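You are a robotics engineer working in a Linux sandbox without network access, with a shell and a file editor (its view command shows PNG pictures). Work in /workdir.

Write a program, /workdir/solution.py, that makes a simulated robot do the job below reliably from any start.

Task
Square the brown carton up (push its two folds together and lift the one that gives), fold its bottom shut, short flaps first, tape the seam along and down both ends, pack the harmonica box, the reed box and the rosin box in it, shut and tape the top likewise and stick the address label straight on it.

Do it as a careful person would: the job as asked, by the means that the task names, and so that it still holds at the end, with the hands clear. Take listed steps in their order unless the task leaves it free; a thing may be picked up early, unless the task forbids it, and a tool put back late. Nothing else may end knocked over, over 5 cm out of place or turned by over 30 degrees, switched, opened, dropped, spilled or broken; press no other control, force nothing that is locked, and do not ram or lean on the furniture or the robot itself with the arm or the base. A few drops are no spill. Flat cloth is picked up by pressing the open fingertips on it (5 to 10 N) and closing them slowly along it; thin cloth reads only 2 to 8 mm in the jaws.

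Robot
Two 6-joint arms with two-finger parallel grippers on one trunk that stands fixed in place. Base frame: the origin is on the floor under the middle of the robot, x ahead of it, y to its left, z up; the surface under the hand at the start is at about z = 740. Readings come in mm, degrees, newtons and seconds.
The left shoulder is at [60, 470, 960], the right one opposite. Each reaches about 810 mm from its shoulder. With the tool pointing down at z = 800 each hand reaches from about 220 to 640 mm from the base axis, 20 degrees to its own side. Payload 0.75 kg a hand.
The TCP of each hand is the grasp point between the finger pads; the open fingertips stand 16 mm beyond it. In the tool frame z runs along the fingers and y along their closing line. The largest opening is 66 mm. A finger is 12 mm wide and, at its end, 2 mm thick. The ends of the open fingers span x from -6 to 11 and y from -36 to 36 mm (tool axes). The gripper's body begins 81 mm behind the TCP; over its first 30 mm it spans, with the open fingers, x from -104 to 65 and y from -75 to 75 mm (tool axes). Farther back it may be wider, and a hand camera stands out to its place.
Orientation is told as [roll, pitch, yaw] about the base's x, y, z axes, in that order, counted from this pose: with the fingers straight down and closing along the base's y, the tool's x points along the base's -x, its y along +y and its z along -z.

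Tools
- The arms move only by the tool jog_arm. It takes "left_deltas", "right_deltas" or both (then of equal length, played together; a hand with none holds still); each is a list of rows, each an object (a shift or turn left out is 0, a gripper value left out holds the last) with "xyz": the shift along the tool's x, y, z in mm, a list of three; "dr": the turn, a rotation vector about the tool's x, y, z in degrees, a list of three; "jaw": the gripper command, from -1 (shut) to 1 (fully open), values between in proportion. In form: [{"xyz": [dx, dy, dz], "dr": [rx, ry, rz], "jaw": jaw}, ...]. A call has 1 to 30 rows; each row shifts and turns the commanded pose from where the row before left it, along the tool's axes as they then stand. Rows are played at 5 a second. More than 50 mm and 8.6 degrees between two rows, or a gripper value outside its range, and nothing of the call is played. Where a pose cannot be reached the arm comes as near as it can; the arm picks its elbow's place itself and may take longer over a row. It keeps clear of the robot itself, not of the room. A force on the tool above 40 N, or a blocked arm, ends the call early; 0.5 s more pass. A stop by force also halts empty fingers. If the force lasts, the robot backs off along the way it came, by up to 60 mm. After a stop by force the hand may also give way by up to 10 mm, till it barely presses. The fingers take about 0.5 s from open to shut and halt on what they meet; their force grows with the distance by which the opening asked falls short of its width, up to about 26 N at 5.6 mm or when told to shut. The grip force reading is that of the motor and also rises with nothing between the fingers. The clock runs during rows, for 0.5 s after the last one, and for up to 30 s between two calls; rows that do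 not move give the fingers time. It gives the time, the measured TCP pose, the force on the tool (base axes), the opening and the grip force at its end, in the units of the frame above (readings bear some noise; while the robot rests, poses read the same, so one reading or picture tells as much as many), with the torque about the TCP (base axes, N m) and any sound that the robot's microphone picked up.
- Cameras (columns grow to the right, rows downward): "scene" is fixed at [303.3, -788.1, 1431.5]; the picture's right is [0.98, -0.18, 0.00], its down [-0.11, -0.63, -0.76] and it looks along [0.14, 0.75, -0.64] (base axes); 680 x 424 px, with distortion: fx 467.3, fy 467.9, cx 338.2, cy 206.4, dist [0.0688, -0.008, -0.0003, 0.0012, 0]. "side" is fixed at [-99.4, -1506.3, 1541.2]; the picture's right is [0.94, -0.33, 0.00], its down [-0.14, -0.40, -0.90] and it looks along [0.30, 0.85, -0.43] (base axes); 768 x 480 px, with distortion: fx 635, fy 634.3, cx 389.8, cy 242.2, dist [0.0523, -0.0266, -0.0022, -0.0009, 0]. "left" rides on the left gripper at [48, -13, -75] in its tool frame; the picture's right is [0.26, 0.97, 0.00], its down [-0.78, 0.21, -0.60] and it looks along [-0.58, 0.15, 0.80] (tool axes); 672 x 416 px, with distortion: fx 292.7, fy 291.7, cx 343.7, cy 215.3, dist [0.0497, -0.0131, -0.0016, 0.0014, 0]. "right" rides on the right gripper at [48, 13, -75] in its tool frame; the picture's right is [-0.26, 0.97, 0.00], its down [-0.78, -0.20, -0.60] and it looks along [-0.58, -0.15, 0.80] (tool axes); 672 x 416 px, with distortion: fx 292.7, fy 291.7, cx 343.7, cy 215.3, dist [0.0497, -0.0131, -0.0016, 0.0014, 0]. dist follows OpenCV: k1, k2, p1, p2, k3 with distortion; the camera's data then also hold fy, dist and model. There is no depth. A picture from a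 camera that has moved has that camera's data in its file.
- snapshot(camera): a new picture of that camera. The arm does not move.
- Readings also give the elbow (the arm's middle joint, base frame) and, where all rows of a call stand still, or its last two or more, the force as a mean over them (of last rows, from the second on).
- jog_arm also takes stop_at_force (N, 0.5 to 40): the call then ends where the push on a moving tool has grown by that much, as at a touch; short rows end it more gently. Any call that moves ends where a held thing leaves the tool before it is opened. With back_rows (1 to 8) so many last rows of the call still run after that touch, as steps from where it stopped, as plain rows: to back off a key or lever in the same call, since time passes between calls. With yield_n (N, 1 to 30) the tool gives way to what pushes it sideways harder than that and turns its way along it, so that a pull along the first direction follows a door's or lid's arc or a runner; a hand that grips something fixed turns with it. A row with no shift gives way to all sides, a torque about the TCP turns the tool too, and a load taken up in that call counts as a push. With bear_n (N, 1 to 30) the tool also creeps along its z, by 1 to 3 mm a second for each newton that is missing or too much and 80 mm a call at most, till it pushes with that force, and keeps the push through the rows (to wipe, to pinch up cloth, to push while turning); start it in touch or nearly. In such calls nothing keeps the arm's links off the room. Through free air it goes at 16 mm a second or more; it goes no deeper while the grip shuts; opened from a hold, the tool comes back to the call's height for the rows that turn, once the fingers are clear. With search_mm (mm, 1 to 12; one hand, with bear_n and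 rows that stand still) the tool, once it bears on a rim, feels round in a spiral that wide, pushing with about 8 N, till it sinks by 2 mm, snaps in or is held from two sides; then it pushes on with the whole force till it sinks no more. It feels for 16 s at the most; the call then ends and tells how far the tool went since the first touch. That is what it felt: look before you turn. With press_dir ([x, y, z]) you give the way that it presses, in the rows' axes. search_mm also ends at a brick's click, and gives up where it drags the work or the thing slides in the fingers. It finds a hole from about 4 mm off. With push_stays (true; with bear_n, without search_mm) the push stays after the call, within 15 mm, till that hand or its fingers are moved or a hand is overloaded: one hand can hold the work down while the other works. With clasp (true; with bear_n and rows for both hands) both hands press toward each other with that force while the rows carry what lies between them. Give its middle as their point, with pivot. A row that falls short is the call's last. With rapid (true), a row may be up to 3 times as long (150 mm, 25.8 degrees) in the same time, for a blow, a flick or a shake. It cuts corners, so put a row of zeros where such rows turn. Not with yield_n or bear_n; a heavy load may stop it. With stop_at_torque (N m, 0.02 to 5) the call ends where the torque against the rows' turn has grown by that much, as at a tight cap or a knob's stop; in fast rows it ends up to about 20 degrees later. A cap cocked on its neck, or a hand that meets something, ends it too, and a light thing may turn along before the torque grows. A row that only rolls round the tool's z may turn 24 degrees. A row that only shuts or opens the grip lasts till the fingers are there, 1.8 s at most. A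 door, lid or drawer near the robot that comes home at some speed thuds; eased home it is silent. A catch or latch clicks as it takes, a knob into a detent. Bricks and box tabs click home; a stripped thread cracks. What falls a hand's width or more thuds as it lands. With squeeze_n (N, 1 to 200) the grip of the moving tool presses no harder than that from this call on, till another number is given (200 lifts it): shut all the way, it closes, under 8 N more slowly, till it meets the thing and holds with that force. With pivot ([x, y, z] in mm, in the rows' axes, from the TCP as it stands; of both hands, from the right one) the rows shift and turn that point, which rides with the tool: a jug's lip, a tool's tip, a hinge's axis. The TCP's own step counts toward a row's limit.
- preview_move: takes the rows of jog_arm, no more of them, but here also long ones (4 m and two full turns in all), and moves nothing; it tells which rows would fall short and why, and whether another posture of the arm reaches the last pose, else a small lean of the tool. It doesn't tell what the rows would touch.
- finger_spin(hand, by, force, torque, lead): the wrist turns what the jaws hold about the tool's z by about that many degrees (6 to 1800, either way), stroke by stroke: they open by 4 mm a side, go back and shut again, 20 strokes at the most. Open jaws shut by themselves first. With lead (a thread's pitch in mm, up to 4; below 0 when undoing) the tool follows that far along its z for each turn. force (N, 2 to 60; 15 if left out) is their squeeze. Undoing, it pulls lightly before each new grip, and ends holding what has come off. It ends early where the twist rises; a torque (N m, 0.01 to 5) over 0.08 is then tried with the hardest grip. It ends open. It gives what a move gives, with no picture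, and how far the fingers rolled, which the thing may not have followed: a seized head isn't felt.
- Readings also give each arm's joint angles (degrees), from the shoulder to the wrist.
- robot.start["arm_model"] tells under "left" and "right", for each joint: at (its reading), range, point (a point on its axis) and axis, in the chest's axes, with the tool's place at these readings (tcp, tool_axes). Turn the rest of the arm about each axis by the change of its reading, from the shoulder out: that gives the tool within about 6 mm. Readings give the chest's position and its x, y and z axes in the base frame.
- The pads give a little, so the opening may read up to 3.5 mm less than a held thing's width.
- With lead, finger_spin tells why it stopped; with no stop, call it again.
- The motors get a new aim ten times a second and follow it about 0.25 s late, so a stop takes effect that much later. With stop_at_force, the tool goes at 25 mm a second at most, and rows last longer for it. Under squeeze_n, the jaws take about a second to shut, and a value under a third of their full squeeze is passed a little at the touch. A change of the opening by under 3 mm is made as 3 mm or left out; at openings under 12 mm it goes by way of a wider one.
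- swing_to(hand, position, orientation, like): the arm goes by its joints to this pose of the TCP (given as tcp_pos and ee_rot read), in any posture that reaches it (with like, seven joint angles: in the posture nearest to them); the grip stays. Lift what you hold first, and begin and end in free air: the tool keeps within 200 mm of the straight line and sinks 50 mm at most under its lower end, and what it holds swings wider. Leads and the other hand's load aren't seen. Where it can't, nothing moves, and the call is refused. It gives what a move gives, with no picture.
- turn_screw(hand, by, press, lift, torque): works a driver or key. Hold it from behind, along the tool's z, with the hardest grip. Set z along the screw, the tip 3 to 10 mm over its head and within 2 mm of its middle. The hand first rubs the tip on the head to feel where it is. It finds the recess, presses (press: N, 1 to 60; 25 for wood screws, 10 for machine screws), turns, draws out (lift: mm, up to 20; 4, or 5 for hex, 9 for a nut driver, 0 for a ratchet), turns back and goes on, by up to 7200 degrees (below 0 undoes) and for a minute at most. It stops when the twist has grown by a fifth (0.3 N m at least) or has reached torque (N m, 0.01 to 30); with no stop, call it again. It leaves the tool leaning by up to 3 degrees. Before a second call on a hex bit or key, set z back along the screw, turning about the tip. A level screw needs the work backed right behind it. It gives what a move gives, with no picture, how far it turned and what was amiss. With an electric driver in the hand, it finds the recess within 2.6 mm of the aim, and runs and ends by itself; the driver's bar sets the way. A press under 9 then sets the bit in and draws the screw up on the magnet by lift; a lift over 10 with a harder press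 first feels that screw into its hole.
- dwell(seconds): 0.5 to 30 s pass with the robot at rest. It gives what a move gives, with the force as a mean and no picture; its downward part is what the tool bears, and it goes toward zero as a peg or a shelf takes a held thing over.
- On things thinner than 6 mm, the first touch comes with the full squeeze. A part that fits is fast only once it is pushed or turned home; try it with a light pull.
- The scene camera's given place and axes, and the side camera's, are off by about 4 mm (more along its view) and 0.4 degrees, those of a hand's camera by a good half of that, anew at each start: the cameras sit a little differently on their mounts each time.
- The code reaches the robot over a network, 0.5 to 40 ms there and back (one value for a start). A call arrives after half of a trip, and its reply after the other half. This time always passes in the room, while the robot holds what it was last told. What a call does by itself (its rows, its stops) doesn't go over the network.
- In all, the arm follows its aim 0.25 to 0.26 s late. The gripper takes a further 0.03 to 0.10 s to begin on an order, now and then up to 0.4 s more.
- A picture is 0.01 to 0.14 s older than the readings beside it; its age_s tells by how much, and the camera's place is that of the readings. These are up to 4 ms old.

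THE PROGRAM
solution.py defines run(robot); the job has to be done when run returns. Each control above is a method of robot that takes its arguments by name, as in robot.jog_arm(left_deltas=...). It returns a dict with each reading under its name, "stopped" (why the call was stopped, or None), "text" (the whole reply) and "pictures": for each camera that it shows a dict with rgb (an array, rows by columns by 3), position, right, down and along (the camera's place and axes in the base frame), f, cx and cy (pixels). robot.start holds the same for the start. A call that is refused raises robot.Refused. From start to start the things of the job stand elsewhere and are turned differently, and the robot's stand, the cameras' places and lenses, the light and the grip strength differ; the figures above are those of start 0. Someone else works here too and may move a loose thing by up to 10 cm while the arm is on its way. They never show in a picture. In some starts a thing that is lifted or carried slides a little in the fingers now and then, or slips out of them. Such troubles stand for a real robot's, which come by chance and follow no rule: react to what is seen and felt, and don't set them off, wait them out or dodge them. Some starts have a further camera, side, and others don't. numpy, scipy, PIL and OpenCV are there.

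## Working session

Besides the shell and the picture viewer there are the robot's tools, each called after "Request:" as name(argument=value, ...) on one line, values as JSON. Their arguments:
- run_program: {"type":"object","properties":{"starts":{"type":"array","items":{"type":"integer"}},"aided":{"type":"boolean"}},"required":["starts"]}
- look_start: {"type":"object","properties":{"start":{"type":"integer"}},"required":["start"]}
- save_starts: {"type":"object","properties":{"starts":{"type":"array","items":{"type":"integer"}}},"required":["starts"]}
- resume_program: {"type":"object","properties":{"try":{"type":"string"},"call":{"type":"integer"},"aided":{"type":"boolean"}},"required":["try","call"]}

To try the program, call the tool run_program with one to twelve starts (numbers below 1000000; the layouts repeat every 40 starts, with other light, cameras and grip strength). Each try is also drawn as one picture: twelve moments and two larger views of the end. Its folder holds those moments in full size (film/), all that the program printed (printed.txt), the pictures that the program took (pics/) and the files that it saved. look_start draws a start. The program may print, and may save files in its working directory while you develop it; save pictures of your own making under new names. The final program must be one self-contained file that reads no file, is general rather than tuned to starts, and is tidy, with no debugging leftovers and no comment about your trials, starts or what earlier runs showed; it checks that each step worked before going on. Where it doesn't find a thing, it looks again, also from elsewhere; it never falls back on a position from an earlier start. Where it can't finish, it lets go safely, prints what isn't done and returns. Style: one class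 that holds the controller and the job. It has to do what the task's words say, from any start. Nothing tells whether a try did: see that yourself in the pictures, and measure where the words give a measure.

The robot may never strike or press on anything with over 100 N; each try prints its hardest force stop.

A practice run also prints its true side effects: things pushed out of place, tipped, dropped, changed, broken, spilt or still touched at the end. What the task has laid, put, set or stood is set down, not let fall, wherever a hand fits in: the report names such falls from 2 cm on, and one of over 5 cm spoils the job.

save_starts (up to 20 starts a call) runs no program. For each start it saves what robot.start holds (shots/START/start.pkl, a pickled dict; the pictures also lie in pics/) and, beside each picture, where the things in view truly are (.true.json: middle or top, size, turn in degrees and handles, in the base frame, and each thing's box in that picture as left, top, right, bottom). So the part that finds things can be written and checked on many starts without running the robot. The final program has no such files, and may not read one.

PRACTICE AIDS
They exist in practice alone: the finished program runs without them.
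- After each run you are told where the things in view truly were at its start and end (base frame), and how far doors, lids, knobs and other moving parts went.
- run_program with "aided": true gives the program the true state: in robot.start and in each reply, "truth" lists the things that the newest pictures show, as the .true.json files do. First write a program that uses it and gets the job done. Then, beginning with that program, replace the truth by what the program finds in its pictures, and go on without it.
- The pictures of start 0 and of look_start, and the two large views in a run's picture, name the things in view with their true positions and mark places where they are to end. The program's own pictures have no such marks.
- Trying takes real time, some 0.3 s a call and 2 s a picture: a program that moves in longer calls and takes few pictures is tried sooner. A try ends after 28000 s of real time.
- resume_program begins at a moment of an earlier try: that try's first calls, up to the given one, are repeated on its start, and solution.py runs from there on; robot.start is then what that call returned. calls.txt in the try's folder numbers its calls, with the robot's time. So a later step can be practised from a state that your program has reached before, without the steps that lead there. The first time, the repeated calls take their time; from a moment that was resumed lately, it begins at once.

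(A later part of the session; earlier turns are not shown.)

View /workdir/work/c1.png

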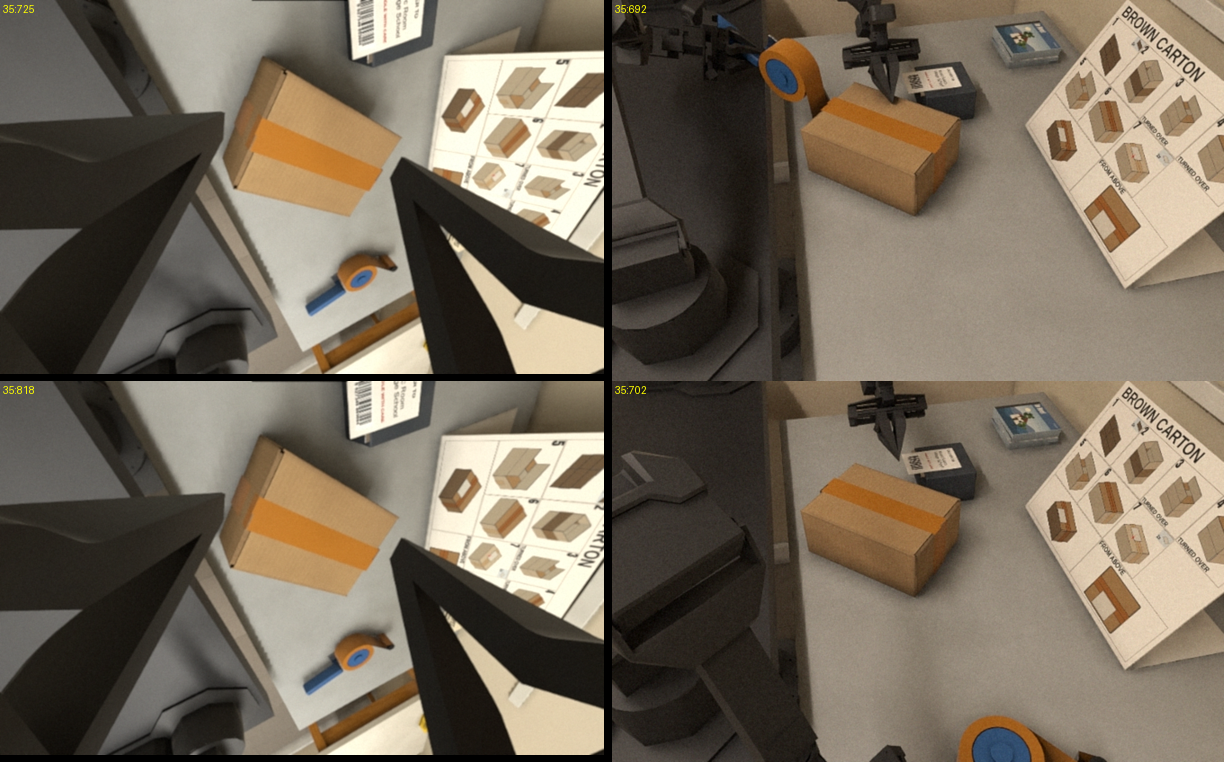

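```bash
cd /workdir; wc -l work/src/*; ls runs | tail -15
```

```text
    54 work/src/00_head.py
   238 work/src/10_geom.py
   126 work/src/11_moves.py
   160 work/src/12_shapes.py
   325 work/src/20_ctl.py
   127 work/src/30_see.py
   173 work/src/35_survey.py
   196 work/src/40_plan.py
    67 work/src/50_square.py
    41 work/src/52_stand.py
    64 work/src/55_clasp.py
   135 work/src/58_pack.py
    93 work/src/60_fold.py
   166 work/src/70_tape.py
   116 work/src/80_label.py
   127 work/src/90_job.py
  2208 total
075_start12
076_start12
077_start12
078_start10
078_start12
078_start23
078_start24
078_start27
078_start28
078_start30
078_start31
078_start32
078_start33
078_start35
078_start39
```

```bash
cd /workdir; cat work/src/70_tape.py
```

```text
    # ---- Taping

    def take_gun(self, grasp):
        """Takes the gun, which lies on its side, by its handle."""
        self.handled, gun = "gun", self.things["gun"].frame
        self.grip({RIGHT: OPENING})
        self.ready_one(RIGHT, lambda: [shifted(placed(gun, grasp), up * UP) for up in (80, 0)], ignore=("gun",), gap=50)
        self.go(RIGHT, shifted(placed(self.confirm("gun", RIGHT), grasp), 35 * UP))
        gun = self.confirm("gun", RIGHT)
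        tool = placed(gun, grasp)
        self.grip({RIGHT: 50})
        self.go(RIGHT, tool, step=8)
        self.settle({RIGHT: tool})
        self.grip({RIGHT: 0}, squeeze_n=200)
        self.take(RIGHT, "gun", 23, seen_from(gun, self.pose(RIGHT)), GUN, 4.5)
        self.go(RIGHT, shifted(tool, 30 * UP), shifted(tool, 110 * UP), step=8)
        self.show("lifted", ("scene",))

    def put_back(self, hand, place=None):
        """Lays what a hand holds where it was taken from, or at place; or as near to this as it can."""
        def way(x, about):
            frame = placed(shifted(place or self.things[self.holds[hand]].frame, (x, 0, 0)), level(0, 0, 0, about))
            return [shifted(frame, up * UP) for up in (90, 45, 0)]

        def reached(route):
            return self.best_score(hand, lambda: [placed(pose, self.grasp[hand]) for pose in route[:2]]) > 0

        route = next(filter(reached, itertools.starmap(way, itertools.product((0, 12, -12, 30, 60), (0, 8, -8)))), way(0, 0))
        self.ready_one(hand, lambda: [placed(pose, self.grasp[hand]) for pose in route[:2]])
        self.set_down(hand, route, min(self.gap(hand) + 28, OPENING))

    def move_gun(self, place):
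        self.take_gun(self.moving_grasp(self.things["gun"].frame, place) or MOVING_GRASPS[0])
        self.put_back(RIGHT, place)
        self.confirm("gun", RIGHT)

    def locate_gun(self, frame):
        self.locate("gun", *[thing(shape, "blue", frame) for shape in (gun_shape, overturned_shape)], hands=(RIGHT,))

    def right_gun(self):
        """Lifts the overturned gun by its handle's end till it hangs, turns it about, and lays it at its place on its other side."""
        self.handled, gun = "gun", self.things["gun"].frame
        aloft = vec(380, self.home[0][1], TABLE + 345)

        def way(tilt, roll, about):
            grasp = placed(gun, (vec(-125, 16.5, -4), lean(0, tilt, roll)))
            turning = [(aloft, lean(yaw_of(gun) + share * wrap(yaw_of(self.home) - yaw_of(gun)), 0, roll + share * about))
                       for share in np.linspace(0, 1, 5)]
            arc = [placed(self.home, (vec(150 - 275 * sin(a), -16.5, 248 * cos(a) + 6), lean(0, 30, roll + 180))) for a in range(0, 91, 15)]
            return [shifted(grasp, 70 * UP), grasp, shifted(grasp, gun[1] @ (60, 0, 230)),
                    *turning, shifted(arc[0], 50 * UP), *arc, shifted(arc[-1], 70 * UP)]

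        self.clear_for(RIGHT)
        self.grip({RIGHT: OPENING})
        _, hold = self.ready_one(RIGHT, way, itertools.product((0, 25, -25), (0, 180), (180, -180)), ignore=("gun",), gap=50)
        gun = self.confirm("gun", RIGHT)
        poses = way(*hold)
        self.go(RIGHT, poses[1], step=8)
        self.settle({RIGHT: poses[1]})
        self.grip({RIGHT: 0}, squeeze_n=200)
        self.check_grip(RIGHT, "gun", 23)
        self.go(RIGHT, *poses[2:-1], step=10)
        self.show("laid")
        self.grip({RIGHT: 50})
        self.go(RIGHT, poses[-1], step=10)
        self.locate_gun(self.home)

    def steady(self, top):
        """Presses the shut left fingertips on the far flap, so that the carton stays in place. Gives the pose above that spot."""
        def way(*hold):
            return [placed(top, tip_at((-10, 60 + height / 2, 2 + height), lean(*hold))) for height in (40, 0)]

        self.grip({LEFT: 0})
        (above, on), _ = self.ready_one(LEFT, way, itertools.product((-45, -60, -75), (50, 60), (0, 180)), ignore=("carton",))
        self.go(LEFT, on, pressing(LEFT, on, -15 * UP), step=6)
        return above

    def plan_strip(self, top, grasp, force, dabbing):
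        """The stretches of a strip with the gun as square to both ends as the arm can hold it: so it twists least in the fingers."""
        def fits(*pitches):
            found = self.chain({RIGHT: sum(taping(top, grasp, *pitches), [])}, self.aimed, 20, 5)
            return found and all(q[2] > 20 and self.clearance(RIGHT, q, ("carton",), fingers=False) > 6 for q in found[0][RIGHT])

        high = next(filter(fits, range(124 if dabbing else 128, 96, -4)), 96)
        for low in range(14, 33, 2):
            if fits(high, low):
                self.note("pitches", high, low)
                return taping(top, grasp, high, low, force, dabbing)
        raise RuntimeError("the gun doesn't reach along the seam")

    def roll(self, *poses):
        """Takes the gun along poses, and tells whether tape was heard to unwind."""
        before = len(self.heard)
        self.go(RIGHT, *poses, step=5, hold=1)
        self.note("heard", self.heard[before:])
        return "rip" in self.heard[before:]

    def tape(self):
        """Holds the flaps shut with the left hand, and tapes up the right end, along the seam and down the left end."""
        top = self.hold_shut()
        self.take_gun(TAPING_GRASP)
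        score, path = self.rate(RIGHT, sum(taping(top, self.grasp[RIGHT]), []), ("carton",))
        self.note("taping score", score)
        if score < 0:
            raise RuntimeError("the gun doesn't reach along the seam")
        self.travel(RIGHT, path[0])
        for force, dabbing, rips in ((4.5, False, 2), (4.5, True, 2), (5.5, False, 2), (5.2, True, 1)):
            # The gun's weight swivels it between the pads, by four fifths of what the pictures make of it.
            grasp = between(self.grasp[RIGHT], self.in_hand(RIGHT, (5, 1, 5, 1, 6, 1)), 6)[4]
            top = self.glance("carton")
            up, first, second, down, cut = self.plan_strip(top, grasp, force, dabbing)
            self.go(RIGHT, up[0])
            self.settle({RIGHT: up[0]})
            self.heard = []
            for poses in [[pose] for pose in up[1:]] if dabbing else [up[1:]]:
                self.roll(*poses)
            if " ".join(self.heard).split("snap")[-1].count("rip") >= rips:
                self.show("on"); self.roller(top, grasp)
                break
            self.note("NO RIP")
            self.go(RIGHT, shifted(up[-1], 30 * top[1][:, 0]), up[0], step=8)
        else:
            raise RuntimeError("the tape doesn't stick")
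        self.heard = []
        self.roll(*first)
        self.show("half"); self.roller(top, grasp)
        self.go(LEFT, shifted(self.pose(LEFT), 15 * UP), placed(top, tip_at((-130, 30, 60), lean(-10, 45, 0))), step=10)
        above = self.steady(top)
        self.roll(*second)
        whole = "snap" not in self.heard
        for deeper in (0, 5):
            self.go(RIGHT, down[0], step=8)
            sticks = self.roll(*[shifted(pose, deeper * top[1][:, 0]) for pose in down[1:3]])
            self.show("second"); self.roller(top, grasp)
            self.go(RIGHT, down[3], step=6)
            if sticks:
                break
            self.note("NO RIP LEFT")
        self.go(RIGHT, *cut, step=10)
        self.go(LEFT, above, step=10)
        self.put_back(RIGHT)
        self.review()
        self.check_tape()
        if not whole:
            raise RuntimeError("the strip isn't whole")

    def check_tape(self):
        """Looks along the seam from both ends. Raises unless the flaps are shut and the tape runs down both ends."""
        carton = self.things["carton"]
        if min(carton.extras) < 75:
            raise RuntimeError("the flaps have sprung open")
        for hand in HANDS:
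            end, azimuth = SIDE[hand], yaw_of(carton.frame) + 90 + 90 * SIDE[hand]
            view = self.look(hand, carton.frame[0] + carton.frame[1] @ (end * 70, 0, 0),
                             [(azimuth + by, tilt, 300) for by in (0, -25, 25, -45, 45) for tilt in (40, 55)])
            for xs, zs in ((np.arange(10, 115, 5), (2,)), ((LENGTH,), np.arange(-32, -7, 4))):
                on, beside = (self.brownness(view, carried(carton.frame, lattice(end * vec(*xs), ys, zs))) for ys in ((-8, 8), (-55, 55)))
                self.note("tape", hand, np.percentile(on, (20, 50)) * 100, np.percentile(beside, (50, 90)) * 100)
                if np.percentile(on, 20) < np.median(beside) + 0.025:
                    raise RuntimeError(f"the tape is missing at the {hand} end")

    def brownness(self, view, balls):
        """How deep the colour is at these points: the tape's is deeper than the card's."""
        colours = sample(view.balanced, project(view, self.eye(view), balls[:, :3])[None])[0]
        return 1 - colours[:, 2] / (colours[:, 0] + 0.01)
```

```bash
cd /workdir; cat work/src/90_job.py; cat work/src/11_moves.py
```

```text
    # ---- The job

    def next_step(self):
        """What is to be done next as the things were last seen: its name, a method and its arguments. None when all is done."""
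        carton = self.things["carton"]
        if self.things["gun"].shape is overturned_shape:
            return "turn the gun back over", self.right_gun
        if self.lies_flat():
            flat = self.squaring_place()
            if flat is None or self.gun_room(TAPING_GRASP) < 1:
                return "move the gun aside", self.move_gun_aside
            zones = self.zones(flat)
            for name in ITEMS:
                if room_between(footprint(self.things[name], self.things[name].frame), zones) < 0:
                    return f"put the {name} aside", self.park, name, zones
            if flat is not carton.frame:
                return "slide the flat carton clear", self.slide_flat, flat
        if self.lies_flat() or carton.shape is tube_shape and carton.extras[0] < 80:
            return "square the carton", self.square_up
        if carton.shape is tube_shape:
            return "stand the carton up", self.stand_up
        end = "top" if carton.shape is upright_shape else "bottom"
        if f"tape the {end}" not in self.done:
            return self.closing_step(end)
        if end == "bottom":
            return "turn the carton over", self.turn_over
        for hand in HANDS:
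            if self.holds[hand] == "label":
                return "lay the label on", self.stick_label, hand
        if "lay the label on" not in self.done:
            return "take the label", self.take_label
        if "press the label down" not in self.done:
            return "press the label down", self.press_label
        if any(apart(self.things["gun"].frame, self.home) > (20, 12)):
            return "put the gun back", self.move_gun, self.home
        return None

    def closing_step(self, end):
        """The next step with the carton standing and this end of it up."""
        carton = self.things["carton"]
        near, right, far, left, *shear = carton.extras
        aim, place, leeway = "taping", self.taping_place(), vec(11, 4, 3.5)
        if min(near, far) < 22:
            aim, place, leeway = "folding", self.packing_place() if end == "top" else self.folding_place(), vec(35, 9, 3.5)
        moving = f"move the carton for {aim} its {end}"
        leeway *= 0.15 if self.cramped else 1.6 if moving in self.done else 1
        if any(vec(*apart(carton.frame, place), abs(sum(shear))) > leeway) and min(near, far) < 75:
            return moving, self.tow, place
        for name in ITEMS:
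            if end == "top" and f"pack the {name}" not in self.done:
                return f"pack the {name}", self.pack, name
        if min(right, left) < 75:
            return f"fold the short {end} flaps", self.fold_short
        for name, side, angle in (("far", 1, far), ("near", -1, near)):
            if angle < 22:
                return f"fold the {name} {end} flap", self.fold_long, side
        if self.gun_room(TAPING_GRASP) < 0.5:
            return "move the gun aside", self.move_gun_aside
        return f"tape the {end}", self.tape

    def work(self):
        """Takes step after step. After one has failed it lets go, looks afresh and goes on from what it sees."""
        tried, step = [], ("look the table over", self.survey)
        while step:
            name, method, *arguments = step
            if tried.count(name) == (12 if method == self.recover else 4):
                raise RuntimeError(f"it didn't manage to {name}")
            tried.append(name)
            self.stage(name)
            try:
                method(*arguments)
                self.done.add(name)
                self.cramped &= method == self.recover
                step = self.next_step()
            except RuntimeError as trouble:
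                print(f"Couldn't {name}: {trouble}.")
                self.note("TROUBLE", trouble)
                self.cramped |= "reach" in str(trouble)
                step = ("recover", self.recover) if self.home else step

    def recover(self):
        """Lets go, and looks for the carton and for the thing that was being handled."""
        self.let_go()
        self.review()
        name, carton = self.handled, self.things["carton"]
        if name == "gun":
            self.locate_gun(self.things[name].frame)
        elif name and not (carton.shape is upright_shape and max(carton.extras) < 20 and self.is_packed(name)):
            self.locate(name, *[small_box(name, self.things[name].frame, height) for height in ITEMS[name][::-1]], hands=(LEFT,))
        self.handled = None

    def let_go(self):
        """Takes the hands off the work, and puts back the gun or the box that they hold."""
        for hand in HANDS[::-1]:
            name, pose = self.holds[hand], self.pose(hand)
            if name and name != "label":
                self.grip({hand: 0})
                if self.gap(hand) < 12:
                    under = placed(pose, seen_from(self.grasp[hand], ORIGIN))
                    self.register(name, moved(self.things[name], level(*under[0][:2], self.things[name].frame[0][2], yaw_of(under))))
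                    self.unload(hand)
            if not self.holds[hand] and self.gap(hand) < 56:
                self.grip({hand: self.gap(hand) + 10}, squeeze_n=200)
            for away in (shifted(backed(pose, 40), 30 * UP), shifted(pose, 40 * UP), backed(pose, 30)):
                if self.chain({hand: [away]}, self.aimed, 8, 5):
                    self.go(hand, away, step=8)
                    break
        for hand in HANDS:
            if self.holds[hand] not in (None, "label"):
                self.put_back(hand)

    def finish(self):
        """Does the job and takes the hands away. Where it can't finish, it lets go and tells what isn't done."""
        try:
            self.work()
        except RuntimeError as trouble:
            print(f"Giving up, as {trouble}. Not done: {', '.join(step for step in JOB if step not in self.done)}.")
            with contextlib.suppress(RuntimeError):
                self.let_go()
        for hand in HANDS:
            with contextlib.suppress(RuntimeError):
                self.travel(hand, REST)


def run(robot):
    Packer(robot).finish()
# The right hand's poses in the gun's frame.
TAPING_GRASP = vec(-38, -16.5, -3), lean(0, 45, 180)
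MOVING_GRASPS = [(vec(-38, -16.5, -3), lean(0, tilt, roll)) for tilt, roll in ((33, 0), (45, 180), (20, 0), (45, 0), (33, 180), (0, 0), (0, 180))]


def taping(top, grasp, high=96, low=32, force=0, dabbing=False):
    """The right hand's poses for a strip of tape: up the right end at the pitch high, over its corner to the seam's middle,
    to the left corner, down the left end at the pitch low, and for the cut. Each is told by the roller's x along the seam
    and z over the flaps, the gun's pitch and the push. Dabbing up the end twists the gun less in a weak grip than rolling."""
    def rolling(x, z, pitch, along=0, down=0):
        axes = ry(pitch) @ rx(90)
        pose = placed(placed(top, (vec(x, 0, z) - axes @ ROLLER, axes)), grasp)
        return pressing(RIGHT, pose, top[1] @ vec(along, 0, -down), (ROLLER - grasp[0]) @ grasp[1])

    end = LENGTH + 11
    dabs = [step for z in (-36, -23, -10, 2) for step in ((end + 5, z + 2, high), (end, z, high, -force, 3))] + [(end + 5, 4, high)]
    stretches = ([(end + 24, -44, high), *(dabs if dabbing else [(end, -44, high), (end, -44, high, -force), (end, 6, high, -force)])],
                 [(end, 22, high, -3), (LENGTH - 6, 21, high), (LENGTH - 15, 19, high), (LENGTH - 17, 14, high, 0, 4.5),
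                  (LENGTH - 60, 14, high / 2 + 44, 0, 6.5), (5, 14, 88, 0, 7)],
                 [(20 - LENGTH, 14, 78, 0, 7), (-LENGTH, 13, 75, 0, 5), (-end - 4, 16, 60)],
                 [(-end - 8, 0, low - 5), (3 - end, 0, low - 5, 5.5), (3 - end, -42, low, 5.5), (-end - 8, -42, low)],
                 [(-end - 10, -44, 66), (-end - 25, -30, 70), (-end - 40, 75, 70)])
    return [[rolling(*step) for step in steps] for steps in stretches]


# ---- The hands' poses for squaring, told from the flat carton's left fold: x along it, y away from the carton

LEFT_FOLD = level(-205, 0, 0, 90)
TUBE = level(-85, 0, BREADTH, 0)  # the squared carton's middle, told from the flat one's
SHIFT = 45  # how far the opening carton is slid to the right, away from the left hand


def stop(roll, push=0.35, slid=0, back=0, up=0):
    """The left fingertips on the table against the left fold."""
    return tip_at((-14 * push, 2 - 10 * push - slid + back, up - 4), lean(-85, 33 + slid / 3.5, roll))


def poke(angle, push, back=0, up=0):
    """The right fingertips' corner against the right fold, which is raised by angle."""
    tool = lean(np.interp(angle, (10, 45), (65, 80)), np.interp(angle, (10, 50), (40, 45)))
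    return tip_at((-6 * push, -240 - 171 * cos(angle) + 26 * push * cos(angle / 2) - back,
                   171 * sin(angle) - 26 * push * sin(angle / 2) + up - 0.5), tool)


def fork(roll, angle, slid=0, push=0.35, back=0, up=0):
    """The open right fingers astride the raised fold."""
    tool = lean(90, 18, roll)
    lower = vec(0, -240 - slid - 170 * cos(angle) - 3 * sin(angle) + 20 * cos(max(angle, 72)) / sin(max(angle, 72)),
                170 * sin(angle) - 14)
    upright = np.interp(angle, (70, 82), (0, 1))
    press = (1 - upright) * 26 * push * vec(-0.2, cos(angle / 2), -0.35 * sin(angle / 2)) + upright * vec(0, 1, -7)
    return lower + press + vec(0, 33 * cos(18) - back, 33 * sin(18) + up) - tool @ vec(2, 0, 16), tool


def stopping(roll):
    return [stop(roll, 0, 0, 12, 40), stop(roll, 0, 0, 12, 4), stop(roll, 0, SHIFT, 0, 4)]


def poking():
    return [poke(0, 0, 12, 70), poke(0, 0, 10), poke(30, 0), poke(65, 0)]


def forking(roll, angle=14):
    return [fork(roll, angle, 0, 0, 30, 70), fork(roll, angle, 0, 0, 25, 8), fork(roll, 45), fork(roll, 70),
            fork(roll, 70, SHIFT), fork(roll, 100, SHIFT), fork(roll, 138, SHIFT)]


def drag_holds(*tilts):
    """The pads grip the better, the more steeply the fingers stand."""
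    return list(itertools.product(tilts, (0, 90, -90, 180)))


SLIDES = [vec(x, y, 0) for x in range(-120, 121, 15) for y in range(-120, 151, 15)]  # how the flat carton may be shifted to turn it
TURNING_SPOTS = [vec(95, 45, 1), vec(95, -45, 1), vec(108, -60, 1)]  # where two hands may press on the shut carton to turn it


# ---- The left hand's poses on the carton's flaps, and either hand's on the label

def on_tube(box, along, tilt, roll, back=0):
    """Pinching a long flap of the open tube by its free edge; box is the tube's middle, with z toward that end."""
    tool = lean(0, tilt, roll)
    flap = placed(box, (vec(0, BREADTH - 2, WALL), rx(-2)))
    return placed(flap, (vec(along, 0, TALL - WALL - 11) - back * tool[:, 2], tool))


TUBE_HOLDS = [(*spot, roll) for spot in ((-55, 50), (-70, 40), (-70, 30), (-85, 50)) for roll in (0, 180)]


def on_flap(top, side, angle, tilt, roll, back=0):
    """Pinching the near (-1) or the far (1) long flap, which is turned in by angle: by its left edge, or steeply from above."""
    flap = placed(top, (vec(0, side * (BREADTH - 1.75), 0), rx(side * angle)))
    if tilt < 55:
        return placed(flap, backed((vec(-70, 0, 74), lean(0, tilt, roll)), back))
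    return placed(flap, (vec(-LENGTH + 14 - back, 0, 64), lean(0, tilt, roll)))


def on_label(label, pinch, tilt, back=0, up=0):
    """Pinching the label: pinch is the fingertips' x and y on it, the way that they point, and the hand's roll."""
    x, y, azimuth, roll = pinch
    tool = lean(azimuth, tilt, roll)
    return placed(label, (vec(x, y, up) - back * rz(azimuth)[:, 0] - tool @ vec(2, 0, 16), tool))


def pinch_of(grasp):
    """The pinch by which a hand holds the label, from its pose in the label's frame."""
    return *(grasp[0] + grasp[1] @ (2, 0, 16))[:2], heading(grasp[1][:, 2]), math.copysign(90, grasp[1][2, 1])


def peeling(label, pinch, tilt):
    return [on_label(label, pinch, tilt, *step) for step in ((34, 25), (24, 0), (0, 0), (0, 30), (24, 100))]


def label_place(top, hand, side):
    return placed(top, level(0, LABEL_PLACE * side, 0, 90 + 90 * SIDE[hand]))


def laying(label, pinch):
    return [on_label(label, pinch, 60, *step) for step in ((0, 120), (0, 100), (0, 12), (0, 8), (40, 8), (70, 90))]


def pinning(label, *hold):
    """The other hand's shut fingertips over and on the label's free end."""
    return [placed(label, tip_at((25, 0, height), lean(*hold))) for height in (52, 2)]


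PINNING_HOLDS = list(itertools.product((180, 135, -135, 90, -90), (35, 50), (0, 90, -90, 180)))
```

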